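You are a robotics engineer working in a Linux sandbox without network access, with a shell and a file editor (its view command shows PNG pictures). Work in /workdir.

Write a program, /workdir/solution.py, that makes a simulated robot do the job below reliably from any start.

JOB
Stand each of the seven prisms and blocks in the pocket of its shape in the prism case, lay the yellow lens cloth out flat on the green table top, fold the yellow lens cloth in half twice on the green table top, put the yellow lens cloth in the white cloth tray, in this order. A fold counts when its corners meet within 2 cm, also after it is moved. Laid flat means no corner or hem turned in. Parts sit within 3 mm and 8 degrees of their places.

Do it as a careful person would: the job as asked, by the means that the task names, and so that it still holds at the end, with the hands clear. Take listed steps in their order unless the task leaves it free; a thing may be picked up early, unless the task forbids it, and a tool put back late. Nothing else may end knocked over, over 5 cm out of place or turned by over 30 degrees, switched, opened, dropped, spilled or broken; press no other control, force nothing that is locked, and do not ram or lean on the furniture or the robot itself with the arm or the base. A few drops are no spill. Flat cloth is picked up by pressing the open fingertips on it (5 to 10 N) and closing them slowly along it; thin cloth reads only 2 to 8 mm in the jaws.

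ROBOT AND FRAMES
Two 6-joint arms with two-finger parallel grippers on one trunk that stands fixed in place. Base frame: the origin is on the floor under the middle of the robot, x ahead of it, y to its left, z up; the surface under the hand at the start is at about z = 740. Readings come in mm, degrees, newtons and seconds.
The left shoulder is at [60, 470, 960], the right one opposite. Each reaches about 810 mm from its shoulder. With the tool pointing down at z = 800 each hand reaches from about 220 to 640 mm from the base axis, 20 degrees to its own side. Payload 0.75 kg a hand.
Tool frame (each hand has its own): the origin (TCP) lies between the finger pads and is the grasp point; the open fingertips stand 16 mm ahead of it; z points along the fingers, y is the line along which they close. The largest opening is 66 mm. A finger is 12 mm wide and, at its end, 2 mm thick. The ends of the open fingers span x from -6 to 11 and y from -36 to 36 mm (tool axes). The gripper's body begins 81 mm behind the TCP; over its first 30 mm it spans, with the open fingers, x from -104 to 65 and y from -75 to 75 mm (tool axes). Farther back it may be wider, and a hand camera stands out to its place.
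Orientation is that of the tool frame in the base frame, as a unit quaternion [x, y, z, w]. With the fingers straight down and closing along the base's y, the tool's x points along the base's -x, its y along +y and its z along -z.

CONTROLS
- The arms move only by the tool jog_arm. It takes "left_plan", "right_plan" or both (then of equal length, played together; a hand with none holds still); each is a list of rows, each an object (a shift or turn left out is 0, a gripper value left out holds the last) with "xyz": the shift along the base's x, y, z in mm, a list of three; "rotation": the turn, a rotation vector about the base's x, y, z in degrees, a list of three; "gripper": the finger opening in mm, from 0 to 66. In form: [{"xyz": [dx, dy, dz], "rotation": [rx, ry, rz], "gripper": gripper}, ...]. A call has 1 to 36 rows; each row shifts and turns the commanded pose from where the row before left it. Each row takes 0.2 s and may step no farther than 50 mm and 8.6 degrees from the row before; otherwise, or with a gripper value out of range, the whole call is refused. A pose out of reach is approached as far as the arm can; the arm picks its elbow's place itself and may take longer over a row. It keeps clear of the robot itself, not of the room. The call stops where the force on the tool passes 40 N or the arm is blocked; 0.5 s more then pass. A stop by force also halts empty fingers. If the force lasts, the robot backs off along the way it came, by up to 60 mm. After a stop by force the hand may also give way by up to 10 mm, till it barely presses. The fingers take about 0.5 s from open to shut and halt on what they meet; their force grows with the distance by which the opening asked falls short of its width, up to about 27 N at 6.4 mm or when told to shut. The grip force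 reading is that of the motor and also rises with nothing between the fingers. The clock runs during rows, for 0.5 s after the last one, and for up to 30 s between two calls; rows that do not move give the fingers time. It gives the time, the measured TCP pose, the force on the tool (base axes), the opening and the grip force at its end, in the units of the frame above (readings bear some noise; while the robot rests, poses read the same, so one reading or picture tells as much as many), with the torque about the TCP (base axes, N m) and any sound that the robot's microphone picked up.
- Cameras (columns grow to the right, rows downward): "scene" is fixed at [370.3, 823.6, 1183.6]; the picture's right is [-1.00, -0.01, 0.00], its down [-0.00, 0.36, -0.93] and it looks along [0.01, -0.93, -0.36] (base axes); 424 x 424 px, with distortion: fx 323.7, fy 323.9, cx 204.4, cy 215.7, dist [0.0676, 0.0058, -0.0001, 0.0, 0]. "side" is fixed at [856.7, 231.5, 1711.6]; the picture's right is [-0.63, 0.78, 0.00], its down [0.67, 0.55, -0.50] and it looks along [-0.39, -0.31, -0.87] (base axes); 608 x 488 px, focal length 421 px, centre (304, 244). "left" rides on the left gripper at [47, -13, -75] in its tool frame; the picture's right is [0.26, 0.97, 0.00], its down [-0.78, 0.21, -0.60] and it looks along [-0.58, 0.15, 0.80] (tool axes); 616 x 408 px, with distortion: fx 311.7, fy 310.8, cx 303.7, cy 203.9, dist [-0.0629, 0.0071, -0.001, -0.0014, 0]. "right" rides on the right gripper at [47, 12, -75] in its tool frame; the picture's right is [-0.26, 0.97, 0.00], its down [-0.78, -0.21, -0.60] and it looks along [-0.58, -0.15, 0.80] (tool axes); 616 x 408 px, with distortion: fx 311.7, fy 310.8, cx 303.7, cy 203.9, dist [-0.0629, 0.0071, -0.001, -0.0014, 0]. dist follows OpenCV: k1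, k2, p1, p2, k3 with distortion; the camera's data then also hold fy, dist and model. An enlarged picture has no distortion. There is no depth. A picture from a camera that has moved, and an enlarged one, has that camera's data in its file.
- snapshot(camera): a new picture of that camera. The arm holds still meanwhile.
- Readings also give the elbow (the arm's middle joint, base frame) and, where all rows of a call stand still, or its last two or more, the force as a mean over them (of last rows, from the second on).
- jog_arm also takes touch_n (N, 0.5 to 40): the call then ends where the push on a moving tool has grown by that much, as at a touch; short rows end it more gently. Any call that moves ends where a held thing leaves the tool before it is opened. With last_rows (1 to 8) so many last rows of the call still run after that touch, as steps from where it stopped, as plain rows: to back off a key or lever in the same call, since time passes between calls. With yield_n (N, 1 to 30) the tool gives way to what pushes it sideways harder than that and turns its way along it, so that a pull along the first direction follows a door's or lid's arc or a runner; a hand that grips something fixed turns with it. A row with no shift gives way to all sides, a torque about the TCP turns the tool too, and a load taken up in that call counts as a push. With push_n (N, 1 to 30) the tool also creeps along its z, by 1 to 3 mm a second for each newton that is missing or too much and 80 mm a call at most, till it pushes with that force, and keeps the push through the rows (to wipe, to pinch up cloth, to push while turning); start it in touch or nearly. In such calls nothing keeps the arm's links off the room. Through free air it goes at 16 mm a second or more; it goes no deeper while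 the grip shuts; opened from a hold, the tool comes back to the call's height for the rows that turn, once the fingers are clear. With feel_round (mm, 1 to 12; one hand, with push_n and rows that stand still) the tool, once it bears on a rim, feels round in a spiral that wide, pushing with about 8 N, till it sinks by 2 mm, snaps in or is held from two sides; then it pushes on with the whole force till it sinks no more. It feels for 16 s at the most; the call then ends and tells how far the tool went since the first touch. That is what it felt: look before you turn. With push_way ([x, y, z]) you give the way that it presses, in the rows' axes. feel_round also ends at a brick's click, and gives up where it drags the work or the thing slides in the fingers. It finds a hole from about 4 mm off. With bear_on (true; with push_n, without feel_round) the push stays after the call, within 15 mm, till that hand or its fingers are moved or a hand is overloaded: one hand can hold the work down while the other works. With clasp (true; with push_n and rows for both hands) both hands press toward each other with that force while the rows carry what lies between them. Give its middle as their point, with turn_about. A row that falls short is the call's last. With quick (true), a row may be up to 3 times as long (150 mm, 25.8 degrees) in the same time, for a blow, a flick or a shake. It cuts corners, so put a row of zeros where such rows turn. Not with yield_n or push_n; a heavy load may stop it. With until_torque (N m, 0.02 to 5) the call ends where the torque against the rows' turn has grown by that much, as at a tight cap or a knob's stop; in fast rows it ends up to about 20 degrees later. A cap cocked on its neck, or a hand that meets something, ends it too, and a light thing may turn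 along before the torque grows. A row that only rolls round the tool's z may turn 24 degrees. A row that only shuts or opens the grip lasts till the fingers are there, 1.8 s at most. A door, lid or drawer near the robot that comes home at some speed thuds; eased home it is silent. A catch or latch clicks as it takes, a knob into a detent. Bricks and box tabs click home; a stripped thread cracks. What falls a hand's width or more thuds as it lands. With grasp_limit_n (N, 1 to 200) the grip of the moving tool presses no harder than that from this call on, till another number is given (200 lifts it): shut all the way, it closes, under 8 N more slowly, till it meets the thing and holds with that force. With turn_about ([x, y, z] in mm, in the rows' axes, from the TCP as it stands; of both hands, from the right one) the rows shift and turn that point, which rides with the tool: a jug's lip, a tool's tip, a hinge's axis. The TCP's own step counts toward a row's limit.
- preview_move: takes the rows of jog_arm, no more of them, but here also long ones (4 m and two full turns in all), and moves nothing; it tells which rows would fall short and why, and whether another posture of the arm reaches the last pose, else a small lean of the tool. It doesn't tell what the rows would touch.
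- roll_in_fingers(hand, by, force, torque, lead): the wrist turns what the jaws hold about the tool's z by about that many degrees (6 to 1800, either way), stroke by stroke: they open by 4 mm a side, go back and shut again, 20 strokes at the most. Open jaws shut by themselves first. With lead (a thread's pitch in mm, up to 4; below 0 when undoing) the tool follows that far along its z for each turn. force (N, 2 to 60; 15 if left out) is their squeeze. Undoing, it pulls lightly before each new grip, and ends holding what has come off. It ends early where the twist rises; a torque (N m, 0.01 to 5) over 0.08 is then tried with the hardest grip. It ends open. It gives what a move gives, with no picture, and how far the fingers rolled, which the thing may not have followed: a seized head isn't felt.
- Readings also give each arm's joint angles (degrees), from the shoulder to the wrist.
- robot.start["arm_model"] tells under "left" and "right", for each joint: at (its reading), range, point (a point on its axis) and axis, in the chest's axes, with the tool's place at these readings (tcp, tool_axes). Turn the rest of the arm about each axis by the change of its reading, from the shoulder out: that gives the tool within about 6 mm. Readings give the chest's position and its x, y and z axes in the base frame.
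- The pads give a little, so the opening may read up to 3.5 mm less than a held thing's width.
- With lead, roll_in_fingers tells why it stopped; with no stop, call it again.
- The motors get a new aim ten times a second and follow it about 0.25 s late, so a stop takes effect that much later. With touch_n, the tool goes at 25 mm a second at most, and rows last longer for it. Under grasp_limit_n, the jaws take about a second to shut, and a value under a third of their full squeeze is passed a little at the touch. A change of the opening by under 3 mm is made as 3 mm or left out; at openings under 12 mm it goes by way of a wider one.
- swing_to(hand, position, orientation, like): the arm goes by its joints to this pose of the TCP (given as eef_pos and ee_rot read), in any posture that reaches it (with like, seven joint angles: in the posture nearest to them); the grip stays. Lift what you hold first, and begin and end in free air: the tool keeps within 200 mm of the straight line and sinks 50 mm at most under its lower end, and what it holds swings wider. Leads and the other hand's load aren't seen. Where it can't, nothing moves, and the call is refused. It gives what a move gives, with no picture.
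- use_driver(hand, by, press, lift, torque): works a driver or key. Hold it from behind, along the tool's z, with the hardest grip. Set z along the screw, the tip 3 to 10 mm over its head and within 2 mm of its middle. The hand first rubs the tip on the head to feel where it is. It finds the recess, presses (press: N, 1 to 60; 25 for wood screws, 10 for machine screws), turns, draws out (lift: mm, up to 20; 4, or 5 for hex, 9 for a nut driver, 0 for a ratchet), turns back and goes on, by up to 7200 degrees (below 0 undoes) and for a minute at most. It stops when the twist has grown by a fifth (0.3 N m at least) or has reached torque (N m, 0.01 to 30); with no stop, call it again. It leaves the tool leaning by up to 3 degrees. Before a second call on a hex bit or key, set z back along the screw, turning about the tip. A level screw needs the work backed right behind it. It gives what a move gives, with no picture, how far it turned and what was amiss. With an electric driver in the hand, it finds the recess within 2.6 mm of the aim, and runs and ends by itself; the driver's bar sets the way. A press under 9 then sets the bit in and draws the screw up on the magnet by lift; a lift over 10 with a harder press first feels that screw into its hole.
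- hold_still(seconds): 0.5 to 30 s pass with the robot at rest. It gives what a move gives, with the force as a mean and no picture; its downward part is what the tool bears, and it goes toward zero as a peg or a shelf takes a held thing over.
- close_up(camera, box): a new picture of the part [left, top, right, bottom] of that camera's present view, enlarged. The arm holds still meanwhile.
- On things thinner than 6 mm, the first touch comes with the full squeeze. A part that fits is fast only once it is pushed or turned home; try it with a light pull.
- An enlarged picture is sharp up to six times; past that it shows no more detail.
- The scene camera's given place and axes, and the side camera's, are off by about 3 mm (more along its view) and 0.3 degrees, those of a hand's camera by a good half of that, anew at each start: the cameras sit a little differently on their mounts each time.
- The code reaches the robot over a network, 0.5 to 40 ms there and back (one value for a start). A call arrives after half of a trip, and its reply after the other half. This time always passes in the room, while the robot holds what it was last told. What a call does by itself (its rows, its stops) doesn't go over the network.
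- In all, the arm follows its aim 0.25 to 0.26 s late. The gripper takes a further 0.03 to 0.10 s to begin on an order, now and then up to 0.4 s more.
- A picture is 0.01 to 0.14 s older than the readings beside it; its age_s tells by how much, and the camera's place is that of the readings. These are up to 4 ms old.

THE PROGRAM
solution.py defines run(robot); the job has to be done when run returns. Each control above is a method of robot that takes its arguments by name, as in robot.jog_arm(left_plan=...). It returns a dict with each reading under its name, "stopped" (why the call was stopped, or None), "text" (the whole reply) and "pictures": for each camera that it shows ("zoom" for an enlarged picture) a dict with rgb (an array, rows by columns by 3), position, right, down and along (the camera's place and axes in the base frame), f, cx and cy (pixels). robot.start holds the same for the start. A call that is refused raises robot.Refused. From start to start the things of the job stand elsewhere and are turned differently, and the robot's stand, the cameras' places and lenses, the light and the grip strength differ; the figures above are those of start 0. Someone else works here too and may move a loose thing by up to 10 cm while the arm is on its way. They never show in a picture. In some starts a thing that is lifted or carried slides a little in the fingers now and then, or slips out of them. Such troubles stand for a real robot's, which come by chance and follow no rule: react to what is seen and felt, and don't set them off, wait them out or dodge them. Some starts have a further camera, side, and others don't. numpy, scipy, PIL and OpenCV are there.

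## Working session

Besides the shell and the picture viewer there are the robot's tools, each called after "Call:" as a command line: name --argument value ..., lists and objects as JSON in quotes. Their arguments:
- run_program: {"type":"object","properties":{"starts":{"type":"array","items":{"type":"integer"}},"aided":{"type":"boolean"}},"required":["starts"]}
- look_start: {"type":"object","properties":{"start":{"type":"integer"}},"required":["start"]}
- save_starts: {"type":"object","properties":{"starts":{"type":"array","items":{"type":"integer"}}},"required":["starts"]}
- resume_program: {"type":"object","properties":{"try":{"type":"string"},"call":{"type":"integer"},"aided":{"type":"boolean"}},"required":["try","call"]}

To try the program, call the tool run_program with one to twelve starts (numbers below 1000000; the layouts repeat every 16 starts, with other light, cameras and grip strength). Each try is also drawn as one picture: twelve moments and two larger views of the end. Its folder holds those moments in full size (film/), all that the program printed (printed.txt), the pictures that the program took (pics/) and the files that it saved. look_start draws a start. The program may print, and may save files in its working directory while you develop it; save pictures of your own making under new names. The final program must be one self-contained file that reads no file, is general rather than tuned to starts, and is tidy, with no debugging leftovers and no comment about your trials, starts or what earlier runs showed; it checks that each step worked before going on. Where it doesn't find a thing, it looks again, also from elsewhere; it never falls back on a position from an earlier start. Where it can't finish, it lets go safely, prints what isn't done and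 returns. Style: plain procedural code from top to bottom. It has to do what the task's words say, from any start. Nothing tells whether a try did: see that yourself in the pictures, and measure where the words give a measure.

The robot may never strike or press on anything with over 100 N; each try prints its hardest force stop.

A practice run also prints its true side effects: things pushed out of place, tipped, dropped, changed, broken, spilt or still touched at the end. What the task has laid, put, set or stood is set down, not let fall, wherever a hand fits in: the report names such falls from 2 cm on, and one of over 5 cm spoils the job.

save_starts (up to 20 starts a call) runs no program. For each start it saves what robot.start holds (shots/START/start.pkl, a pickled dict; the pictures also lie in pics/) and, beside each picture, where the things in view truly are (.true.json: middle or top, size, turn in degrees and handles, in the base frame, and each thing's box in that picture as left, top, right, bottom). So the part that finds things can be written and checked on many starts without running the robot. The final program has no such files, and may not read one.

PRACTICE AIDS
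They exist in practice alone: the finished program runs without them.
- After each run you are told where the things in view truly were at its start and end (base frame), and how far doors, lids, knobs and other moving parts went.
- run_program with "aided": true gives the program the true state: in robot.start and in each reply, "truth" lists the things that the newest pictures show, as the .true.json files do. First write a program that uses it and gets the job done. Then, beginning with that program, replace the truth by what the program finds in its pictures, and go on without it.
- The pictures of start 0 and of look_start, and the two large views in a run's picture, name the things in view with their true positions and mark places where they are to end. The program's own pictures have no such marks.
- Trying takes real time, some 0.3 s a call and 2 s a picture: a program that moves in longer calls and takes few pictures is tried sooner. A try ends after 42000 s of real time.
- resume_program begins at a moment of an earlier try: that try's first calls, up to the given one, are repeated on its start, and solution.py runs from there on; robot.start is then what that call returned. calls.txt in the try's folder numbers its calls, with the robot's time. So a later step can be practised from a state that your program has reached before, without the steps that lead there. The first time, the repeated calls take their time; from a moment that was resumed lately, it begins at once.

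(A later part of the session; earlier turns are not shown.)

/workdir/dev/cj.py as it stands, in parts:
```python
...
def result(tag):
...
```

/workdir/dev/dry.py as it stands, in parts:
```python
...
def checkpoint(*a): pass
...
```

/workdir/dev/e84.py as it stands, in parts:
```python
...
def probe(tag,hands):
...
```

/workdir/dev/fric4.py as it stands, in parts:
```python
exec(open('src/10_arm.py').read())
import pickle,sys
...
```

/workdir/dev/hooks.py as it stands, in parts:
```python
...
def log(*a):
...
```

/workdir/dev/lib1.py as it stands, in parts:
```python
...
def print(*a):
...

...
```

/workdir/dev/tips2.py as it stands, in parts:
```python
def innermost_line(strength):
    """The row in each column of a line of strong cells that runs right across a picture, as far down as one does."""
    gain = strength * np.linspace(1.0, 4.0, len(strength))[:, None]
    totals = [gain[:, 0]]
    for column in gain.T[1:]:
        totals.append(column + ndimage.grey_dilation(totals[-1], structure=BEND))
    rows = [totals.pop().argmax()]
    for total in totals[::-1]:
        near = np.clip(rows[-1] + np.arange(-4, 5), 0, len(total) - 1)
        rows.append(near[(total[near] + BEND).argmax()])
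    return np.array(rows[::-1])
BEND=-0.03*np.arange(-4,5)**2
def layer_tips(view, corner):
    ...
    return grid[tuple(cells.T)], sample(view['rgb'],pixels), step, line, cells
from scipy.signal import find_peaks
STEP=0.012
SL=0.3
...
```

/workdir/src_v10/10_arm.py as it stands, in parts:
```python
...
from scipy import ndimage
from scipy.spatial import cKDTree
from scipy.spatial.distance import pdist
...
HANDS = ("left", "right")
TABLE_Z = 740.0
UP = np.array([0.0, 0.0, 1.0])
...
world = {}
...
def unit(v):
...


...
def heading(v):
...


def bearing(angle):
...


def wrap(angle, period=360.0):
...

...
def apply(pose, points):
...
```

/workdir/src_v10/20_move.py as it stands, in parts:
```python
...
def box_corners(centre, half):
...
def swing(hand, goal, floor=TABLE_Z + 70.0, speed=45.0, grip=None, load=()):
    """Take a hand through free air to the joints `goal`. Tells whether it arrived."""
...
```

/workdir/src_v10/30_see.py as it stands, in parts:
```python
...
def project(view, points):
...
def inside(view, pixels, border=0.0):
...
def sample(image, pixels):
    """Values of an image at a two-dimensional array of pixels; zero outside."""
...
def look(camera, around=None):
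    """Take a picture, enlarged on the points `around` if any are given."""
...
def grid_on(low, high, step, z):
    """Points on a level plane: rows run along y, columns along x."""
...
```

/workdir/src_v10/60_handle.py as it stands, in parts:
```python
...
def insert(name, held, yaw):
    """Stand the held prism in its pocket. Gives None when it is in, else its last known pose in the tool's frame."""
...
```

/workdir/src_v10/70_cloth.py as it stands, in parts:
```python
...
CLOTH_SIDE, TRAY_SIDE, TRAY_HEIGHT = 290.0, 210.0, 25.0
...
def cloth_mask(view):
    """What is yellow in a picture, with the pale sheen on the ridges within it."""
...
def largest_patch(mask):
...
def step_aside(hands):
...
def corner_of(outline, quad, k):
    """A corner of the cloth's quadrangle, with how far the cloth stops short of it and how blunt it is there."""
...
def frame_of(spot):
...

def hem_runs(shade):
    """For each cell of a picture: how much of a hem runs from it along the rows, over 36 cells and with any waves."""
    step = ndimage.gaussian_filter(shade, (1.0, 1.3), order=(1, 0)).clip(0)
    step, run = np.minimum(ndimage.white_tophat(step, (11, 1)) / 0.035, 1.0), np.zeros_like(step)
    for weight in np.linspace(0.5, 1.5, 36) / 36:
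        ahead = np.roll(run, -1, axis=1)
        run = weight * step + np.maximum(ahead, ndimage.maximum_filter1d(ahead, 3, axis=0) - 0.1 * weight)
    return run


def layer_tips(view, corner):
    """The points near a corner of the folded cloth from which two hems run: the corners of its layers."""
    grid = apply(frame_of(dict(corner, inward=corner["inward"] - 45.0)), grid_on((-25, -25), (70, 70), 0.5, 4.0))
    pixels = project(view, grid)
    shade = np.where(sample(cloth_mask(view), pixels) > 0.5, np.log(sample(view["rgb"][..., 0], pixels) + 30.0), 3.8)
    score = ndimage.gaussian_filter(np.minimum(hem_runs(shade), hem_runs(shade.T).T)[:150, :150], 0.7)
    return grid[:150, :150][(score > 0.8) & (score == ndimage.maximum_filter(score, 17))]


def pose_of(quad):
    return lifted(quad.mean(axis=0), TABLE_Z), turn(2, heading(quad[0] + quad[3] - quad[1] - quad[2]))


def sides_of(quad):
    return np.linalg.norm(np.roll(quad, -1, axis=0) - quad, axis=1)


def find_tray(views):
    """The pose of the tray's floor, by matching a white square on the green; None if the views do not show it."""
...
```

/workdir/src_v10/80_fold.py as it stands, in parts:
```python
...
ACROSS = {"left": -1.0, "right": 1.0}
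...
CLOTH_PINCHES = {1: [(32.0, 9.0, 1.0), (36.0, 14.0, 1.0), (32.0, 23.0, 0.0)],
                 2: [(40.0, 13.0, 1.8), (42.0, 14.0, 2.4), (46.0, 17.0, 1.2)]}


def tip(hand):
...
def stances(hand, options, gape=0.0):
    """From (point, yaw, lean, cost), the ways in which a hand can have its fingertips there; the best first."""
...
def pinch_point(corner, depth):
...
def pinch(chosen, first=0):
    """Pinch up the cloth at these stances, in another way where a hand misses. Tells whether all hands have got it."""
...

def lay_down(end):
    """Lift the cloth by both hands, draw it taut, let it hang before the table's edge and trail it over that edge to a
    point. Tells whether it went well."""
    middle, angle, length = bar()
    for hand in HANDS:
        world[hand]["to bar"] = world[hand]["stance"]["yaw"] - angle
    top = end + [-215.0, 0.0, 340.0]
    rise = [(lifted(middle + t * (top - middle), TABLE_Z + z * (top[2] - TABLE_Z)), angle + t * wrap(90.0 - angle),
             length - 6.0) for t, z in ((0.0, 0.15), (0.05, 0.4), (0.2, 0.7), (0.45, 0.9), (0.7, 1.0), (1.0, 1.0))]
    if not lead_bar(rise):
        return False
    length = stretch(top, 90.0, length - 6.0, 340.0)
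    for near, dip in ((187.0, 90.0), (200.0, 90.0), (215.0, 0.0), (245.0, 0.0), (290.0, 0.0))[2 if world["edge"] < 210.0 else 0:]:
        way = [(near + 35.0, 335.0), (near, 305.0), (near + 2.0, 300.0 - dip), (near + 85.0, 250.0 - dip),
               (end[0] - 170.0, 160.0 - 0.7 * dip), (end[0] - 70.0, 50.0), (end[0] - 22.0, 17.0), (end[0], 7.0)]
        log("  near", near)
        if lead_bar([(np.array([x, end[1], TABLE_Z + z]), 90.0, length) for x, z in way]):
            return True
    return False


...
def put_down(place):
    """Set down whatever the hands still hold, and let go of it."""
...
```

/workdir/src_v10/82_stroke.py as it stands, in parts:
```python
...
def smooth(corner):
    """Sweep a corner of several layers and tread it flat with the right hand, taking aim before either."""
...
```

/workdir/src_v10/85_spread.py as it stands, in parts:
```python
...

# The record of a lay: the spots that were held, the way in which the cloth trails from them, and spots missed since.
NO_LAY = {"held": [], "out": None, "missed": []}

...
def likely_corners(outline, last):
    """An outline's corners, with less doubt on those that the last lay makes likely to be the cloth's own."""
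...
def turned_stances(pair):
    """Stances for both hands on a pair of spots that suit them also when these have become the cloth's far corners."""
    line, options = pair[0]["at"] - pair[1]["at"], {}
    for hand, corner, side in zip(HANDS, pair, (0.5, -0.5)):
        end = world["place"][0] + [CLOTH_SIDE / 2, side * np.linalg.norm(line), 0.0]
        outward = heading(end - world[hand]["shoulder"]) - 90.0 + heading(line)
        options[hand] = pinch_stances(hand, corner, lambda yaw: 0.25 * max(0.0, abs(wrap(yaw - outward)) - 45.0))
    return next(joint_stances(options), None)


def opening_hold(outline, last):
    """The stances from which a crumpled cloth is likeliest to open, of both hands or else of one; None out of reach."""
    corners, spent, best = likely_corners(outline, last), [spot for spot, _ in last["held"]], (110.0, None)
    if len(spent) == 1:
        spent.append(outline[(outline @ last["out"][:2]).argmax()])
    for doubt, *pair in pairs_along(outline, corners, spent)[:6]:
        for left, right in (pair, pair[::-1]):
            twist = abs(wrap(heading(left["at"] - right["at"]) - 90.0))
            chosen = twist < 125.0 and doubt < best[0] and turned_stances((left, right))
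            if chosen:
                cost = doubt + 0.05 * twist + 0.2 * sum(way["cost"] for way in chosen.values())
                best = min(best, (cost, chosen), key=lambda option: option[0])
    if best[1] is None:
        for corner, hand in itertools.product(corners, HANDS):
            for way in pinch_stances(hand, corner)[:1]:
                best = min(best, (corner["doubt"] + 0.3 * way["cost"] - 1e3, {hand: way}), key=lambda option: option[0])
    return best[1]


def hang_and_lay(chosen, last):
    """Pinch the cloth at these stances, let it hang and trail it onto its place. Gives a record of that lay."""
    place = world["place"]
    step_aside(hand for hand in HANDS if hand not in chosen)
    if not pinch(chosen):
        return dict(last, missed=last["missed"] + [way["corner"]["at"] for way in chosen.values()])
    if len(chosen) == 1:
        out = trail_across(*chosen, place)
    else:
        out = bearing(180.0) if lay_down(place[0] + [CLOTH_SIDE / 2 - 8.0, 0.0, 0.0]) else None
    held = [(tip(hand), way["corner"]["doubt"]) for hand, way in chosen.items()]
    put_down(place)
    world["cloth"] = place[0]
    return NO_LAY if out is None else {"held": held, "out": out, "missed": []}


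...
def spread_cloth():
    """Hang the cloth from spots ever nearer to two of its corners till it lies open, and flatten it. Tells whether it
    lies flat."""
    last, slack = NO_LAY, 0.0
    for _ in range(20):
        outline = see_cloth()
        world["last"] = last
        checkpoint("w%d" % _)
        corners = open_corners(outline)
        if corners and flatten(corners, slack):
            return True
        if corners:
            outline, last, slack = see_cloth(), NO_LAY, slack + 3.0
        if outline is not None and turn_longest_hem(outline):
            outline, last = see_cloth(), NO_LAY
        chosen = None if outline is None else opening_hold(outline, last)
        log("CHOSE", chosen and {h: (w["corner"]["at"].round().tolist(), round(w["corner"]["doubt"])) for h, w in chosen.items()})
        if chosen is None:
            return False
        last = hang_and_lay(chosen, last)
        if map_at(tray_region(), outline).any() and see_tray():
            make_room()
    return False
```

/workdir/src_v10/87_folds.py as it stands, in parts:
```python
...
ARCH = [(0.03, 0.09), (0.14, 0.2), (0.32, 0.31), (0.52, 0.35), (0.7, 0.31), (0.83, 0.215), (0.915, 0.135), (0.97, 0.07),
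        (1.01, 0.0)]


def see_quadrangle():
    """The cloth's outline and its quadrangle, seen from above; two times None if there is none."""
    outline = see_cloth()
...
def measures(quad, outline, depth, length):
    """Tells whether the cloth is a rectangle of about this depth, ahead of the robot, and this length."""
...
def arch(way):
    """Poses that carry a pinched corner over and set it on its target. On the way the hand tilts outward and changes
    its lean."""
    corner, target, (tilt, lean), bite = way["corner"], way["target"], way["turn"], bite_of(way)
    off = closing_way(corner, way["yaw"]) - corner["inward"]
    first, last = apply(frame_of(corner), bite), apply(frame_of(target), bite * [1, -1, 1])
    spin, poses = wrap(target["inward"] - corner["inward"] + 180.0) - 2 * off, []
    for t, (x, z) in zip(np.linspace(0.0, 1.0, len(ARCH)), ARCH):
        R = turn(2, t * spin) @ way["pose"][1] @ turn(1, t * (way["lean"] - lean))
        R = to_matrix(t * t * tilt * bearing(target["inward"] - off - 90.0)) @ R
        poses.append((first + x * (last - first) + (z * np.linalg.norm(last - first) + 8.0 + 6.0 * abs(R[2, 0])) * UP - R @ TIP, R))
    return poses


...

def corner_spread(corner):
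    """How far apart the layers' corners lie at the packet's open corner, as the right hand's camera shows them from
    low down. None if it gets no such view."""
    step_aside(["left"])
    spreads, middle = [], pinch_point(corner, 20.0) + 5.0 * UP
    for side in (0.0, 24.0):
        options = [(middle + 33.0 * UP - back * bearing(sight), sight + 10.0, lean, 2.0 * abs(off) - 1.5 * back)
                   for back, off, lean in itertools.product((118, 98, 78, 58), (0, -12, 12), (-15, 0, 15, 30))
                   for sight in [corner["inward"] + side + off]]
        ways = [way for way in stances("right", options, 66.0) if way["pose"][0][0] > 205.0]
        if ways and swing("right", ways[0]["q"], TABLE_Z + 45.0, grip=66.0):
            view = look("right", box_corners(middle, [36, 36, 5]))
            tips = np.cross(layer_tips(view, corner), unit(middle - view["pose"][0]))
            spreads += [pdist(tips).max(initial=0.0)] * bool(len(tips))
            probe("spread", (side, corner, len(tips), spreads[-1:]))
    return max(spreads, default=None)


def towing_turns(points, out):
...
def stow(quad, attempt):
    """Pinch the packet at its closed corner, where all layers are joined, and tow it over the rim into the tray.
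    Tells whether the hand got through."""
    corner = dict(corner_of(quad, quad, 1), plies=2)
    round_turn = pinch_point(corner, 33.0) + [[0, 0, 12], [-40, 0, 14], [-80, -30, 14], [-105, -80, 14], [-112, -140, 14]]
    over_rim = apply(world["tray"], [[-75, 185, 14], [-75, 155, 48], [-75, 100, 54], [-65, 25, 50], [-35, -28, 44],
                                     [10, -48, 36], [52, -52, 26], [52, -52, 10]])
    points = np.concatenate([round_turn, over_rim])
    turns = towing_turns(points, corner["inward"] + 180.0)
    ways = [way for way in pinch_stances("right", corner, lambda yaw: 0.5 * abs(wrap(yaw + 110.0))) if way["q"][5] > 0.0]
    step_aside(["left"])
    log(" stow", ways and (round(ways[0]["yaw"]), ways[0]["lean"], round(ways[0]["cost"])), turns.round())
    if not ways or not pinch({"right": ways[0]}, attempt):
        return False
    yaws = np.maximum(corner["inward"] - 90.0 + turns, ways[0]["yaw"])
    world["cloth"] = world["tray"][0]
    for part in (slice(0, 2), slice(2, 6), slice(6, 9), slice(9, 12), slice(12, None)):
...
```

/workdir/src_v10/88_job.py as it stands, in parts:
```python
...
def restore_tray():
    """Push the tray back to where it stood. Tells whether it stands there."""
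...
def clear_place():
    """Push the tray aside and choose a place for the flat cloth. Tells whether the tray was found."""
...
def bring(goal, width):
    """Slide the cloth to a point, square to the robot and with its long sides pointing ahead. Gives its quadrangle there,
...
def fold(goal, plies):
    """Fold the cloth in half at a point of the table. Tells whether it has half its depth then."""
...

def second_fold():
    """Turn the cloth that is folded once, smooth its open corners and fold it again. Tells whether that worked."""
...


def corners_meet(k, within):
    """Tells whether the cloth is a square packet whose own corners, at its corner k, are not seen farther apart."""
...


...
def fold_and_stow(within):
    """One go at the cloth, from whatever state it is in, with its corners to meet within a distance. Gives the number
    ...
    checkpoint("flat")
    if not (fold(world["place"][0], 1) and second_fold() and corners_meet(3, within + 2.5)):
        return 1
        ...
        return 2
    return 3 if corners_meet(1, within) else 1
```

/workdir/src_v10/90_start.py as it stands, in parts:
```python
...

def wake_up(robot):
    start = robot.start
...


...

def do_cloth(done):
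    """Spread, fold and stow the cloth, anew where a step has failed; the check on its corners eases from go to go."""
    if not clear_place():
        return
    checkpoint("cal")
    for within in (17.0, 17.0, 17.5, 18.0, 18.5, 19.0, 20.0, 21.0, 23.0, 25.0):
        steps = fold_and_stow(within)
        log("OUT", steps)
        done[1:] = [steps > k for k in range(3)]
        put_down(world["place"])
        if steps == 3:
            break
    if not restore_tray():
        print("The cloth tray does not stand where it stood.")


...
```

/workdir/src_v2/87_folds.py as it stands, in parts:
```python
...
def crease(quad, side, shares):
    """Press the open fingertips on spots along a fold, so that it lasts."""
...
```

```bash
cd /workdir && sed -n 1,30p src/10_arm.py && python3 - <<'E'
import sys; sys.path.insert(0,'dev'); from ed import F
f=F('src/70_cloth.py')
f.set('hem_runs','''def innermost_line(strength):
    """The row in each column of a line of strong cells that runs right across a picture, as far down as one does."""
    gain, steps = strength * np.linspace(1.0, 4.0, len(strength))[:, None], np.arange(-4, 5)
    totals, bend = [gain[:, 0]], -0.03 * steps ** 2
    for column in gain.T[1:]:
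        totals.append(column + ndimage.grey_dilation(totals[-1], structure=bend))
    rows = [totals.pop().argmax()]
    for total in totals[::-1]:
        near = np.clip(rows[-1] + steps, 0, len(total) - 1)
        rows.append(near[(total[near] + bend).argmax()])
    return np.array(rows[::-1])
''')
f.set('layer_tips','''def layer_tips(view, corner):
    """The tips of the layers at a corner of the folded cloth: those on its outline, and that of the innermost hem."""
    grid = apply(frame_of(corner), grid_on((-30, -40), (65, 40), 0.25, 4.0)).transpose(1, 0, 2)
    pixels = project(view, grid)
    yellow, seen = sample(cloth_mask(view), pixels) > 0.5, inside(view, pixels, 12.0)
    if not yellow.any() or yellow[seen].all():
        return np.zeros((0, 3))
    red, _, blue = np.log(np.moveaxis(sample(view["rgb"], pixels), -1, 0) + 20.0)
    tint = cv2.GaussianBlur(red - blue, (0, 0), 1.2)
    tinted = tint > (np.median(tint[yellow]) + np.median(tint[seen & ~yellow])) / 2
    cloth = largest_patch(tinted | yellow & (red > np.median(red[yellow]) - 0.1))
    step = ndimage.gaussian_filter(np.where(cloth | yellow, red, 3.5), 1.6, order=(1, 0)).clip(0)
    hem = innermost_line(seen * np.minimum(ndimage.white_tophat(step, (17, 1)) / 0.012, 1.0) ** 2)
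    rim = np.where(cloth.any(axis=0), cloth.argmax(axis=0), len(cloth) - 1)
    peaks = np.concatenate([find_peaks(slope * np.arange(len(rim)) - rim, prominence=3.0)[0] for slope in (-0.3, 0.3)])
    peaks, top = peaks[rim[peaks] < rim.min() + 100], ndimage.uniform_filter1d(hem.astype(float), 5).argmin()
    return np.r_[grid[rim[peaks], peaks], [grid[hem[top], top]]]
''')
F('src/10_arm.py').rep('from scipy.spatial import','from scipy.signal import find_peaks\nfrom scipy.spatial import')
f=F('src/87_folds.py')
f.set('corner_spread','''def corner_spread(corner):
    """How far apart the layers' tips lie at a corner of the folded cloth, as the right hand's camera shows them from
    low down and from higher up. Infinite if it shows no tip but the uppermost."""
    step_aside(["left"])
    spreads, middle = [], pinch_point(corner, 18.0) + 5.0 * UP
    handy = np.sign(wrap(heading(middle - world["right"]["shoulder"]) - corner["inward"]))
    for side, distance in ((40.0, 120.0), (5.0, 45.0)):
        options = [(middle + 35.0 * UP - back * bearing(sight), sight + 10.0, lean, 2.0 * abs(off) + abs(back + 1.5 * lean - distance))
                   for back, off, lean in itertools.product((110, 90, 72, 56), (0, -12, 12, 24, 36), (-15, 0, 15, 30))
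                   for sight in [corner["inward"] + handy * (side + off)]]
        ways = [way for way in stances("right", options, 66.0) if way["pose"][0][0] > 205.0]
        if ways and swing("right", ways[0]["q"], TABLE_Z + 45.0, grip=66.0):
            view = look("right", box_corners(middle, [36, 36, 5]))
            tips = np.cross(layer_tips(view, corner), unit(middle - view["pose"][0]))
            spreads.append(pdist(tips).max(initial=0.0))
            probe("spread", (side, corner, len(tips), spreads[-1:]))
    return max(spreads) if max(spreads, default=0.0) > 1.8 else np.inf
''')
f.rep('''        (1.01, 0.0)]
''','''        (1.01, 0.0)]
# How far beside its target a corner of one ply or two is set. This shares out what the outer layer loses on its
# way round the second crease.
ALLOWANCE = {1: (-2.0, 4.0, 0.0), 2: (4.0, 1.0, 0.0)}
''')
f.rep('''    first, last = apply(frame_of(corner), bite), apply(frame_of(target), bite * [1, -1, 1])
''','''    first, last = apply(frame_of(corner), bite), apply(frame_of(target), bite * [1, -1, 1]) + ALLOWANCE[corner["plies"]]
''')
f.rep('''[-65, 25, 50], [-35, -28, 44],
                                     [10, -48, 36], [52, -52, 26], [52, -52, 10]])''','''[-68, 22, 50], [-45, -38, 44],
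                                     [0, -60, 36], [44, -61, 26], [44, -61, 10]])''')
f=F('src/88_job.py')
f.set('second_fold','''def second_fold(within):
    """Turn the cloth that is folded once, smooth its open corners and, if they meet within a distance, fold it again.
    Tells whether that worked."""
    goal = np.array([400.0, min(world["place"][0][1] + 70.0, -100.0), TABLE_Z])
    quad = bring(goal, CLOTH_SIDE / 2)
    if quad is None:
        return False
    for k in (2, 3):
        smooth(corner_of(quad, quad, k))
    checkpoint("smooth strip")
    return corners_meet((3, 2), CLOTH_SIDE, within) and fold(goal, 2)
''')
f.set('corners_meet','''def corners_meet(open_ones, depth, within):
    """Tells whether the folded cloth has this depth, and its layers' tips meet within a distance at its open corners."""
    outline, quad = see_quadrangle()
    result({(3,): "fold2", (1,): "stowed", (3, 2): "strip"}[open_ones])
    if outline is None or not measures(quad, outline, depth, CLOTH_SIDE / 2):
        return False
    corners = [dict(corner_of(outline, quad, k), doubt=0.0) for k in open_ones]
    met = all(corner_spread(corner) <= within for corner in corners)
    world["open corners"] = [] if met else corners
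    return met
''')
f.rep('second_fold() and corners_meet(3, within + 2.5)','second_fold(within - 1.0) and corners_meet((3,), CLOTH_SIDE / 2, within + 2.0)')
f.rep('corners_meet(1, within)','corners_meet((1,), CLOTH_SIDE / 2, within)')
f=F('src/85_spread.py')
f.rep('''# The record of a lay: the spots that were held, the way in which the cloth trails from them, and spots missed since.
NO_LAY = {"held": [], "out": None, "missed": []}''','''# The record of a lay: the spots that were held, the way in which the cloth trails from them, spots missed since and,
# of a folded cloth, the open corners.
NO_LAY = {"held": [], "out": None, "missed": [], "open": []}''')
f.rep('''        outward = heading(end - world[hand]["shoulder"]) - 90.0 + heading(line)
''','''        outward = heading(end - world[hand]["shoulder"]) - turn_to_front(hand, corner, heading(line))
''')
f.rep('corners, spent, best = likely_corners(outline, last), [spot for spot, _ in last["held"]], (110.0, None)','''corners = last["open"] or likely_corners(outline, last)
    spent, best = [spot for spot, _ in last["held"]], (110.0, None)''')
f.rep('''    if not pinch(chosen):
        return dict(last, missed=''','''    if not pinch(chosen, TOP_PINCH if last["open"] else 0):
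        return dict(last, open=[], missed=''')
f.rep('last, slack = NO_LAY, 0.0','last, slack = dict(NO_LAY, open=world.pop("open corners", [])), 0.0')
f=F('src/80_fold.py')
f.rep('''(46.0, 17.0, 1.2)]}
''','''(46.0, 17.0, 1.2)]}
TOP_PINCH = 2
''')
f.rep('''def lay_down(end):''','''def turn_to_front(hand, corner, angle):
    """By how much a hand turns that holds a corner, on a bar with this heading, till that corner is a far one."""
    return 90.0 - angle + 90.0 * ACROSS[hand] * (wrap(corner["inward"] - angle) < 0.0)


def lay_down(end):''')
f.rep('''    for hand in HANDS:
        world[hand]["to bar"] = world[hand]["stance"]["yaw"] - angle
''','''    for hand in HANDS:
        way, outward = world[hand]["stance"], heading(end - [0.0, ACROSS[hand] * length / 2, 0.0] - world[hand]["shoulder"])
        off = wrap(way["yaw"] + turn_to_front(hand, way["corner"], angle) - outward)
        world[hand]["to bar"] = outward + np.clip(off, -60.0, 60.0) - 90.0
''')
f=F('src/90_start.py')
f.set('do_cloth','''def do_cloth(done):
    """Spread, fold and stow the cloth, anew where a step has failed; the check on its corners eases as time goes by."""
    if not clear_place():
        return
    checkpoint("cal")
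    for _ in range(25):
        steps = fold_and_stow(16.0 + (world["readings"]["clock"] / 3000.0) ** 3)
        log("OUT", steps)
        done[1:] = [steps > k for k in range(3)]
        put_down(world["place"])
        if steps == 3 or world["readings"]["clock"] > TIME_ALLOWED:
            break
    if not restore_tray():
        print("The cloth tray does not stand where it stood.")
''')
f.rep('def wake_up(robot):','TIME_ALLOWED = 8000.0\n\n\ndef wake_up(robot):')
E
cat src/60_handle.py
```

```text
"""Stand seven prisms in their case, then spread a lens cloth, fold it twice and put it in its tray.

All lengths are in mm and all angles in degrees. A pose is a pair (position, rotation matrix).
"""
import itertools

import cv2
import numpy as np
from scipy import ndimage
from scipy.spatial import cKDTree
from scipy.spatial.distance import pdist
from scipy.spatial.transform import Rotation

HANDS = ("left", "right")
TABLE_Z = 740.0
UP = np.array([0.0, 0.0, 1.0])

# What the program knows at the moment: the robot, its last readings, and a record for each arm.
world = {}


# ---------------------------------------------------------------- geometry

def unit(v):
    v = np.asarray(v, float)
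    return v / (np.linalg.norm(v, axis=-1, keepdims=True) + 1e-12)


def turn(axis, angle):
    """Rotation matrix about the base axis 0, 1 or 2."""


# ---------------------------------------------------------------- handling the prisms, with the left hand

CARRY_Z = TABLE_Z + 47.0
# The face of the robot's own platform, with the margin that the arms keep from it.
PLATFORM = np.array([[183.0, y, z] for y in range(-800, 800, 12) for z in range(836, 745, -15)])
# Ways to pinch a prism: the heading along which the fingers close, a point of that line, and how unsteady it is.
PINCHES = {
    "triangular prism": [(angle, (0, 0), 0.0) for angle in (30, 90, 150)],
    "half round block": [(90, (0, 0), 0.0), (0, (0, -12.0), 60.0)],
    "right angle prism": [(45, (0, 0), 0.0), (0, (0, -16.0), 30.0), (90, (-16.0, 0), 30.0), (135, (0, 0), 90.0)],
    "oblong block": [(0, (0, 0), 0.0), (90, (0, 0), 3.0)],
    "round rod lens": [(angle, (0, 0), 0.0) for angle in range(0, 180, 15)],
    "splitter cube": [(0, (0, 0), 0.0), (90, (0, 0), 0.0)],
    "trapezoid prism": [(90, (0, 0), 0.0), (33, (-7.0, 0), 40.0), (147, (7.0, 0), 40.0), (0, (0, -10.0), 120.0)],
}


def end_swap(name):
    """The half turn that swaps a prism's ends and leaves its shape as it is: every shape has a mirror line."""
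    return np.zeros(3), to_matrix(180.0 * bearing(45.0 if name == "right angle prism" else 90.0))


def righted(name, pose):
    return pose if pose[1][2, 2] >= 0 else compose(pose, end_swap(name))


def is_lying(pose):
    return abs(pose[1][2, 2]) < 0.7


def seat(name, yaw=0.0):
    """Pose of a prism that stands in its pocket."""
    return compose(world["case"], (lifted(POCKETS[name], PRISM_LENGTH / 2 - POCKET_DEPTH), turn(2, yaw)))


def shifted(pose, by):
    return pose[0] + by, pose[1]


def obstacles(but):
    """Points on all that stands about, except for the prism `but`."""
    poses = dict(world["loose"], **{name: seat(name) for name in world["seated"]})
    points = [apply(pose, wire_frame(name, 4.0)[0]) for name, pose in poses.items() if name != but]
    lid = grid_on(-CASE_HALF, CASE_HALF + 0.1, 7.0, 0.0).reshape(-1, 3)
    return np.concatenate(points + [apply(world["case"], lid), PLATFORM])


def across(name, angle, point):
    """Middle and width of a prism along a closing direction."""
    extent = (OUTLINES[name] - point) @ bearing(angle)[:2]
    return lifted(point, 0.0) + bearing(angle) * (extent.max() + extent.min()) / 2, np.ptp(extent)


def upright_holds(name):
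    """Holds on a prism's upper half: (the tool's pose in the prism's frame, width, cost)."""
    for (angle, point, unsteady), side, lean in itertools.product(
            PINCHES[name], (-90, 90), (0, 12, -12, 24, -24, 34, -34, 44)):
        middle, width = across(name, angle, point)
        R = pointing(angle + side, lean)
        under = 5.0 * R[2, 2] - 6.5 * abs(R[2, 0])
        yield (middle - UP * under - 11.0 * R[:, 2], R), width, unsteady + 0.5 * abs(lean)


def any_holds(name, pose):
    """Holds on a prism that lies or leans. The slanting ones let a quarter turn about the closing line stand it up."""
    down = -pose[1][2]
    floor = max(apply(pose, corners_of(name))[:, 2].min(), FOAM_Z if over_case(pose[0]) else TABLE_Z)
    lines = [(bearing(angle), *across(name, angle, point), unsteady) for angle, point, unsteady in PINCHES[name]]
    lines = [line for line in lines if abs(line[0] @ down) < 0.3] + [(UP, centroid(name), PRISM_LENGTH, 0.0)]
    for (axis, middle, width, unsteady), side, lean in itertools.product(
            lines, (1, -1), (0, 20, -20, 35, -36, -39, -42, 48, 51, 54)):
        ahead = unit(down - (down @ axis) * axis)
        R = np.c_[np.cross(side * axis, ahead), side * axis, ahead] @ turn(1, -lean)
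        hold = (middle - 10.0 * R[:, 2], R)
        lack = max(0.0, floor + 2.5 - lowest_point(compose(pose, hold), width))
        if lack < 5.0 and abs(axis @ down) < 0.55:
            yield shifted(hold, -lack * down), width, unsteady + 3.0 * lack + 0.1 * abs(lean)


def strain(pose, gape, points, retreat):
    """How awkward a pose of the tool is, or None if it or the way back from it is out of reach or cramped."""
    q, back = posture_for("left", pose), posture_for("left", shifted(pose, retreat))
    if q is None or back is None or np.abs(q - back).max() > 50.0 or lowest_point(pose, gape) < TABLE_Z - 1.5:
        return None
    points = points[np.abs(points - pose[0]).max(axis=1) < 170.0]
    room = min(clearance(way, gape, points[points[:, 2] > FOAM_Z + 1.0]) for way in (pose, shifted(pose, retreat / 2)))
    least = TABLE_Z + (2.0 if abs(pose[1][2, 1]) > 0.8 else 15.0)
    if room < 3.0 or clearance(pose, gape, points) < 1.5 or apply(pose, BODY_CORNERS)[:, 2].min() < least:
        return None
    bent = max(0.0, 50.0 - q[2]) + max(0.0, 35.0 - q[4]) + 0.1 * abs(q[3]) + 0.03 * abs(q[5])
    return 3.0 * max(0.0, 10.0 - room) + bent


def times_missed(grasp):
    return sum(np.all(np.less(gap(grasp, missed), (12.0, 25.0))) for missed in world["missed"])


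def best_transfer(name, pose, holds, goals):
    """The best way to take a prism from `pose` to one of the poses `goals`: (cost, hold, width, goal), or None."""
    points, best = obstacles(name), None
    for hold, width, cost in sorted(holds, key=lambda option: option[2]):
        if best and cost > best[0]:
            break
        grasp = compose(pose, hold)
        cost += 60.0 * times_missed(grasp)
        taking = strain(grasp, min(width + 14.0, 66.0), points, -45.0 * grasp[1][:, 2])
        for goal in goals if taking is not None else []:
            leaving = strain(compose(goal, hold), width + 8.0, points, 40.0 * UP)
            if leaving is not None and (best is None or cost + taking + leaving < best[0]):
                best = (cost + taking + leaving, hold, width, goal)
    return best


def way_home(name, pose):
    """The best transfer of an upright prism into its pocket, or None."""
    seats = [seat(name, yaw) for yaw in range(0, 360, PERIODS.get(name, 360))]
    return best_transfer(name, pose, upright_holds(name), seats)


def close_look(spot, tilt, side):
    """An enlarged picture of the surroundings of a spot; None if the hand cannot get there."""
    outward = heading(spot - world["left"]["shoulder"])
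    q = viewpoint("left", spot, 200.0, sight_line(outward + side, tilt), (300, 130))
    return look("left", box_corners(spot, [36, 36, 20])) if q is not None and swing("left", q, grip=66.0) else None


def shows(view, spot, margin=0.0):
    pixels = project(view, spot + margin * grid_on((-1, -1), (2, 2), 1.0, 0.0))
    return inside(view, pixels, 8.0).all() and not sample(finger_mask(view), pixels).any()


def over_case(point, margin=0.0):
    return bool(np.all(np.abs(apply(inverse(world["case"]), point)[:2]) < CASE_HALF[:2] + margin))


def examine(spots, views):
    """Tell which of the missing prisms rest at these spots, looking closer where the views leave doubt."""
    for spot in spots:
        names = [name for name in OUTLINES if name not in world["seated"] and name not in world["loose"]]
        known = list(world["loose"].values()) + [seat(name) for name in world["seated"]]
        if not names or any(np.linalg.norm((pose[0] - spot)[:2]) < 17.0 for pose in known):
            continue
        floors = [FOAM_Z - POCKET_DEPTH, FOAM_Z - 3.0] if over_case(spot) else [TABLE_Z]
        share, seeing = 0.0, [view for view in views if shows(view, spot, 15.0)]
        for closer in (False, True):
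            if closer and share < 0.65:
                seeing = [view for view in (close_look(spot, *way) for way in ((5, 0), (32, 60), (32, -60))) if view]
            if share < 0.65 and len(seeing) > 1:
                if closer:
                    spot = next((s for s in glass_spots(seeing, spot[2]) if np.linalg.norm(s - spot) < 20.0), spot)
                share, name, pose = max((identify(seeing, spot, names, z) for z in floors), key=lambda fit: fit[0])
        if share > 0.6:
            world["loose"][name] = righted(name, pose)


def look_at_case(side=0.0, tilt=15.0):
    """Find the case anew and look at it with the left hand. Gives the picture, or None."""
    for searched in (False, True):
        if searched and not locate_case():
            break
        away = world["case"][0] - world["left"]["shoulder"]
        q = viewpoint("left", world["case"][0], 280.0, sight_line(heading(away) + side, tilt), (300, 150))
        if q is not None and swing("left", q, grip=66.0):
            view = look("left")
            fit = sight_case(view)
            if fit:
                world["case"] = level(fit[0])
                return view
    return None


def survey(closely):
    """Look over the left arm's part of the table until all loose prisms are found; closely at each if one is missing."""
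    views = [view for view in [look_at_case()] if view]
    rounds = [[(340, 130, -90), (350, 330, -90), (350, 480, 90), (420, 250, 90), (400, 330, 0)],
              [(330, 30, -45), (480, 80, -90), (520, 300, 0), (500, 520, 90), (340, 620, 90), (330, 300, 45)],
              [(400, -80, -60), (620, 150, -45), (650, 400, 0), (600, 620, 45), (420, 700, 60)]]
    for places in rounds:
        for x, y, roll in places:
            q = viewpoint("left", np.array([x, y, TABLE_Z]), 310.0, sight_line(roll, 12.0), (300, 170), roll)
            if q is not None and swing("left", q, grip=66.0):
                views.append(look("left"))
        world.update(surveyed=views, loose={})
        spots = [spot for spot in glass_spots(views, TABLE_Z + 16.0) if spot[0] > 225.0 and not over_case(spot, -5.0)]
        spots += [spot for spot in glass_spots(views, FOAM_Z + 13.0) if over_case(spot, 10.0)]
        examine(spots, [] if closely else views)
        if len(world["loose"]) + len(world["seated"]) == len(OUTLINES):
            break
        closely = True


def free_spots(name, near):
    """A few places on the bare table with room for a prism and the hand round it, the handiest first."""
    grid, views = grid_on((260, -60), (620, 700), 5.0, TABLE_Z), world["surveyed"]
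    share, count = share_seen(views, [table_and_glass(view)[0] for view in views], grid)
    bare = np.pad((share > 0.6) & (count > 0.5), 1)
    room = np.minimum(ndimage.distance_transform_edt(bare)[1:-1, 1:-1] * 5.0 + 25.0,
                      cKDTree(obstacles(name)[:, :2]).query(grid[..., :2])[0])
    reach = np.linalg.norm((grid - world["left"]["shoulder"])[..., :2], axis=2)
    way = np.linalg.norm(grid - near, axis=2)
    merit, spots = np.minimum(room, 100.0) - 0.15 * np.abs(reach - 430.0) - 0.05 * way - 1e3 * (room < 55.0), []
    while len(spots) < 5 and merit.max() > -500.0:
        spots.append(grid[np.unravel_index(merit.argmax(), merit.shape)])
        merit[np.linalg.norm(grid - spots[-1], axis=2) < 60.0] = -1e3
    return spots


def on_table(name, spot, ways):
    """Poses of a prism that touches the table at a spot, oriented in these ways and turned all round."""
    return [(spot - UP * (corners_of(name) @ way[2]).min(), turn(2, yaw) @ way)
            for way in ways for yaw in range(0, 360, 30)]


def on_ends(name):
    return [np.eye(3), end_swap(name)[1]]


def on_sides(name):
    """The orientations in which a prism lies steadily on a side."""
    ends = np.array([OUTLINES[name], np.roll(OUTLINES[name], -1, axis=0)]) - centroid(name)[:2]
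    first, last = (ends * unit(ends[1] - ends[0])).sum(axis=2)
    downs = side_normals(name)[np.minimum(-first, last) > 0.3 * (last - first) - 2.5]
    return [lying_on(down) for down in downs[::max(1, len(downs) // 8)]]


def table_transfers(name, pose, spots, ways):
    """Transfers that set a prism on the bare table, oriented in one of these ways; spot by spot, the best first."""
    holds = any_holds(name, pose) if pose[1][2, 2] < 0.9 else upright_holds(name)
    holds = [hold for hold in holds if best_transfer(name, pose, [hold], [pose])]
    for spot in spots:
        transfers = [best_transfer(name, pose, holds, [goal]) for goal in on_table(name, spot, ways)]
        yield from sorted(filter(None, transfers), key=lambda option: option[0])[:8]


def tipping_transfers(name, pose, spots):
    """Transfers that take a lying prism by its ends, high up, and lean it on an edge so that it settles upright."""
    sides, corners = side_normals(name), corners_of(name)
    down = sides[(sides @ pose[1][2]).argmin()]
    depth = (corners - centroid(name)) @ down
    if not is_lying(pose) or not 11.0 < depth.max() < -depth.min():
        return
    tips = 0.65 * centroid(name) + 0.35 * corners[depth < depth.min() + 1.0].mean(axis=0)
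    holds = [((tips - TIP[2] * down, np.c_[np.cross(axis, down), axis, down]), PRISM_LENGTH, 0.0) for axis in (UP, -UP)]
    ways = [turn(1, tilt) @ lying_on(down) for tilt in (60.0, -60.0)]
    yield from filter(None, (best_transfer(name, pose, holds, on_table(name, spot, ways)) for spot in spots))


def standing_transfers(name, pose, spots):
    return itertools.chain(table_transfers(name, pose, spots, on_ends(name)), tipping_transfers(name, pose, spots))


def way_round(name, pose):
    """A transfer to the bare table that brings a prism nearer to going into its pocket, or None.

    At best it stands the prism up; else it lays it where it can be stood up, or rolls it over to another side.
    """
    spots, fallback = free_spots(name, pose[0]), None
    for transfer in standing_transfers(name, pose, spots):
        goal = righted(name, transfer[3])
        if goal[1][2, 2] > 0.99 and way_home(name, goal):
            return transfer
        fallback = fallback or transfer
    lying = (transfer for transfer in table_transfers(name, pose, spots[:3], on_sides(name))
             if any(standing_transfers(name, righted(name, transfer[3]), spots[:2])))
    rolling = table_transfers(name, pose, spots, [pose[1] @ turn(2, roll) for roll in (88.0, -88.0)])
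    return fallback or next(itertools.chain(lying, rolling), None)


def holding():
    return opening("left") > 8.0 and world["readings"]["left_gripper_force"] > 4.0


def approach(name, hold, gape):
    """Bring the open fingers round a loose prism. Gives its pose as seen on the way, or None if that failed."""
    pose = world["loose"][name]
    grasp = compose(pose, hold)
    q = posture_for("left", shifted(grasp, -45.0 * grasp[1][:, 2]))
    world["missed"].append(grasp)
    if q is None or not swing("left", q, floor=CARRY_Z + 15.0, grip=66.0):
        return None
    patch = patch_of(look("left", box_corners(pose[0], [30, 30, 18])), pose[0], 0.25)
    above = FOAM_Z if over_case(pose[0]) else -np.inf
    pose, share = track_prism([patch], name, pose, 4.0, (0.1, 0.1, 2.0, 0.4, 0.4, 0.03), above)
    grasp = compose(pose, hold)
    if share < 0.6 or not move({"left": [shifted(grasp, -20.0 * grasp[1][:, 2])]}, 15.0, {"left": gape}):
        return None
    move({"left": [shifted(grasp, -4.0 * grasp[1][:, 2])]}, 6.0)
    settle({"left": grasp}, 0.9, 5)
    if gap(tool("left"), grasp)[0] > 5.0:
        move({"left": [shifted(tool("left"), -45.0 * grasp[1][:, 2])]}, 15.0)
        return None
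    return pose


def pick(name, hold, width):
    """Take a loose prism and lift it. Gives its pose in the tool's frame, or None if that failed."""
    pose = approach(name, hold, min(width + 14.0, 66.0))
    if pose is None:
        return None
    held = compose(inverse(tool("left")), pose)
    held[0][1] -= compose(held, hold)[0][1]
    set_grips({"left": width - 2.0}, 3)
    set_grips({"left": 0.0})
    del world["loose"][name]
    raise_load(name, held)
    if not holding():
        return None
    world["missed"].pop()
    return held


def raise_load(name, held):
    lack = CARRY_Z - lowest_point(tool("left"), opening("left"), apply(held, corners_of(name)))
    move({"left": [shifted(tool("left"), lack * UP)]}, 15.0)


def carry(name, held, goal):
    """Take the held prism to a place at carrying height over `goal`. Tells whether it got there."""
    over = compose(shifted(goal, (CARRY_Z - apply(goal, corners_of(name))[:, 2].min()) * UP), inverse(held))
    q = posture_for("left", over, margin=0.5)
    return q is not None and swing("left", q, CARRY_Z, 30.0, load=apply(held, corners_of(name))) and holding()


def see_held(view, name, held, above=-np.inf):
    """The pose of the held prism in the tool's frame as a picture shows it, or None."""
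    pose = compose(tool("left"), held)
    patch = patch_of(view, pose[0], 0.16, 42.0)
    for reach, slack in ((3.0, 1.0), (8.0, 0.3)):
        fit, share = track_prism([patch], name, pose, reach, slack * np.array([0.3, 0.3, 0.6, 0.1, 0.1, 0.03]), above)
        if share > 0.55 and holding():
            return compose(inverse(tool("left")), fit)
    return None


def see_pocket(view, name, held):
    """Fit the case round a pocket, in a picture taken with its prism in the hand. Tells whether that worked."""
    hidden = hidden_mask(view, [(name, compose(tool("left"), held))])
    for reach, spread, length in ((3.0, (1.5, 1.5, 0.3, 0.1, 0.1, 0.7), 60.0), (12.0, (6, 6, 1, 0.3, 0.3, 3), 120.0)):
        fit = track_case(view, level(world["case"]), reach, hidden, spread, POCKETS[name])
        if fit and fit[2] > length:
            world["case"] = fit[0]
            return True
    return False


def let_go(by=10.0):
    set_grips({"left": opening("left") + by}, 2)
    move({"left": [shifted(tool("left"), 45.0 * UP)]}, 12.0)


def slip_from_under():
    """Open the fingers on a leaning prism and draw the lower one away, turned steep so that the prism slides off it."""
    set_grips({"left": 56.0}, 6)
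    position, R = tool("left")
    back, pivot = -unit(lifted(R[:, 2], 0.0)), TIP - [0.0, 28.0 * np.sign(R[2, 1]), 0.0]
    steep = to_matrix(38.0 * np.cross(back, UP)) @ R
    pose = (position + (R - steep) @ pivot, steep)
    probe("push", ["left"])
    move({"left": [pose, shifted(pose, 14.0 * back)]}, 4.0)
    probe("push", ["left"])


def set_down(name, held, goal):
    """Set the held prism on the table at `goal` and see how it rests. Tells whether it got there."""
    if not carry(name, held, goal):
        return False
    held = see_held(look("left"), name, held) or held
    for pose in (compose(goal, inverse(held)), tool("left")):
        height = apply(compose(pose, held), corners_of(name))[:, 2].min() - TABLE_Z
        if move({"left": [shifted(pose, (5.0 - height) * UP)]}, 10.0):
            break
    move({"left": [shifted(tool("left"), -7.0 * UP)]}, 2.0)
    if 0.5 < abs(goal[1][2, 2]) < 0.9:
        slip_from_under()
    let_go(16.0)
    examine([lifted(apply(goal, centroid(name)), TABLE_Z + 15.0)], [])
    return True


def put_aside(name, held):
    """Get the held prism out of the hand: onto the bare table or, failing that, straight down."""
    points = obstacles(name)
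    for ways, spot in itertools.product((on_ends(name), on_sides(name)), free_spots(name, tool("left")[0])):
        costs = [(strain(compose(goal, inverse(held)), opening("left") + 10.0, points, 40.0 * UP), goal)
                 for goal in on_table(name, spot, ways)]
        costs = [(cost + 0.2 * gap(goal, compose(tool("left"), held))[1], goal) for cost, goal in costs if cost is not None]
        if not holding() or costs and set_down(name, held, min(costs, key=lambda option: option[0])[1]):
            return
    floor = FOAM_Z if over_case(tool("left")[0], 15.0) else TABLE_Z
    move({"left": [shifted(tool("left"), (floor - apply(compose(tool("left"), held), corners_of(name))[:, 2].min()) * UP)]}, 5.0)
    let_go(16.0)


def misplacement(name, pose, goal):
    """How far the corners of a prism's foot are, at worst, from being right over those of `goal`."""
    foot = corners_of(name)[:len(OUTLINES[name])]
    if name == "round rod lens":
        foot = foot.mean(axis=0, keepdims=True)
    return np.linalg.norm((apply(pose, foot) - apply(goal, foot))[:, :2], axis=1).max()


def insert(name, held, yaw):
    """Stand the held prism in its pocket. Gives None when it is in, else its last known pose in the tool's frame."""
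    def lower_to(height, speed):
        return move({"left": [compose(shifted(seat(name, yaw), (POCKET_DEPTH + height) * UP), inverse(held))]}, speed)

    def height_now():
        return compose(tool("left"), held)[0][2] - seat(name)[0][2] - POCKET_DEPTH

    def measure():
        nonlocal held
        view = look("left")
        seen = see_held(view, name, held, FOAM_Z + 0.5)
        held = seen or held
        return seen is not None and see_pocket(view, name, held)

    if not (carry(name, held, seat(name, yaw)) and measure()):
        if not (holding() and locate_case() and carry(name, held, seat(name, yaw)) and measure()):
            return held
    for _ in range(6):
        if not (lower_to(5.0, 10.0) and measure() or lower_to(25.0, 10.0) and measure() and lower_to(5.0, 10.0)):
            break
        for tries in range(14):
            lower_to(2.0, 5.0)
            if misplacement(name, compose(tool("left"), held), seat(name, yaw)) < 0.4 + 0.04 * tries:
                break
        lower_to(-5.0, 2.0)
        if height_now() < -2.2:
            lower_to(-POCKET_DEPTH, 3.0)
            lower_to(-POCKET_DEPTH - 4.0, 2.0)
            held = see_held(look("left"), name, held, FOAM_Z + 0.5) or held
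            if height_now() < 2.5 - POCKET_DEPTH and holding():
                let_go()
                return None
    raise_load(name, held)
    return held


def check_seats():
    """Look at the case from three sides and keep as seated only the prisms that stand right in their pockets."""
    views = [view for view in (look_at_case(*way) for way in ((-60, 30), (60, 30), (0, 10))) if view]
    for name, yaw in list(world["seated"].items()):
        goal = seat(name, yaw)
        patches = [patch_of(view, goal[0]) for view in views if shows(view, goal[0])]
        pose, share = track_prism(patches, name, goal, 4.0, above=FOAM_Z + 1.0)
        if share < 0.5 or gap(pose, goal)[0] > 3.5 or pose[1][2, 2] < np.cos(np.radians(6.0)):
            del world["seated"][name]


def next_transfer(failures):
    """The prism to move next, its transfer, and whether that is a way round; three times None if there is none.

    Prisms whose transfers have failed come last. Else straight ones come first, off the case and to the far pockets.
    """
    order = [(failures.count(name), detour, not over_case(pose[0]), -reach_to("left", seat(name)[0]), name)
             for name, pose in world["loose"].items() for detour in {is_lying(pose), True}]
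    for _, detour, _, _, name in sorted(order):
        transfer = (way_round if detour else way_home)(name, world["loose"][name])
        if transfer:
            return name, transfer, detour
    return None, None, None


def move_prism(name, transfer, detour):
    """Carry out a prism's transfer. Tells whether it is then in its pocket or, after a way round, seen on the table."""
    _, hold, width, goal = transfer
    held = pick(name, hold, width)
    if held is None:
        return False
    if not detour:
        yaw = heading((world["case"][1].T @ goal[1])[:, 0])
        held = insert(name, held, yaw)
        world["case"] = level(world["case"])
        if held is None:
            world["seated"][name] = yaw
            return True
    elif set_down(name, held, goal):
        return name in world["loose"]
    if holding():
        put_aside(name, held)
    return False


def stand_prisms():
    """Bring all prisms into their pockets. Tells whether they are seen to stand there."""
    failures = []
    for _ in range(32):
        if not world["loose"]:
            survey(len(set(failures)) < len(failures))
        name, transfer, detour = next_transfer(failures)
        if not (transfer and move_prism(name, transfer, detour)):
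            failures.append(name)
            world["loose"] = {}
        if len(world["seated"]) == len(OUTLINES) or name is None:
            check_seats()
        if len(world["seated"]) == len(OUTLINES) or failures.count(None) == 5:
            break
    return len(world["seated"]) == len(OUTLINES)
```

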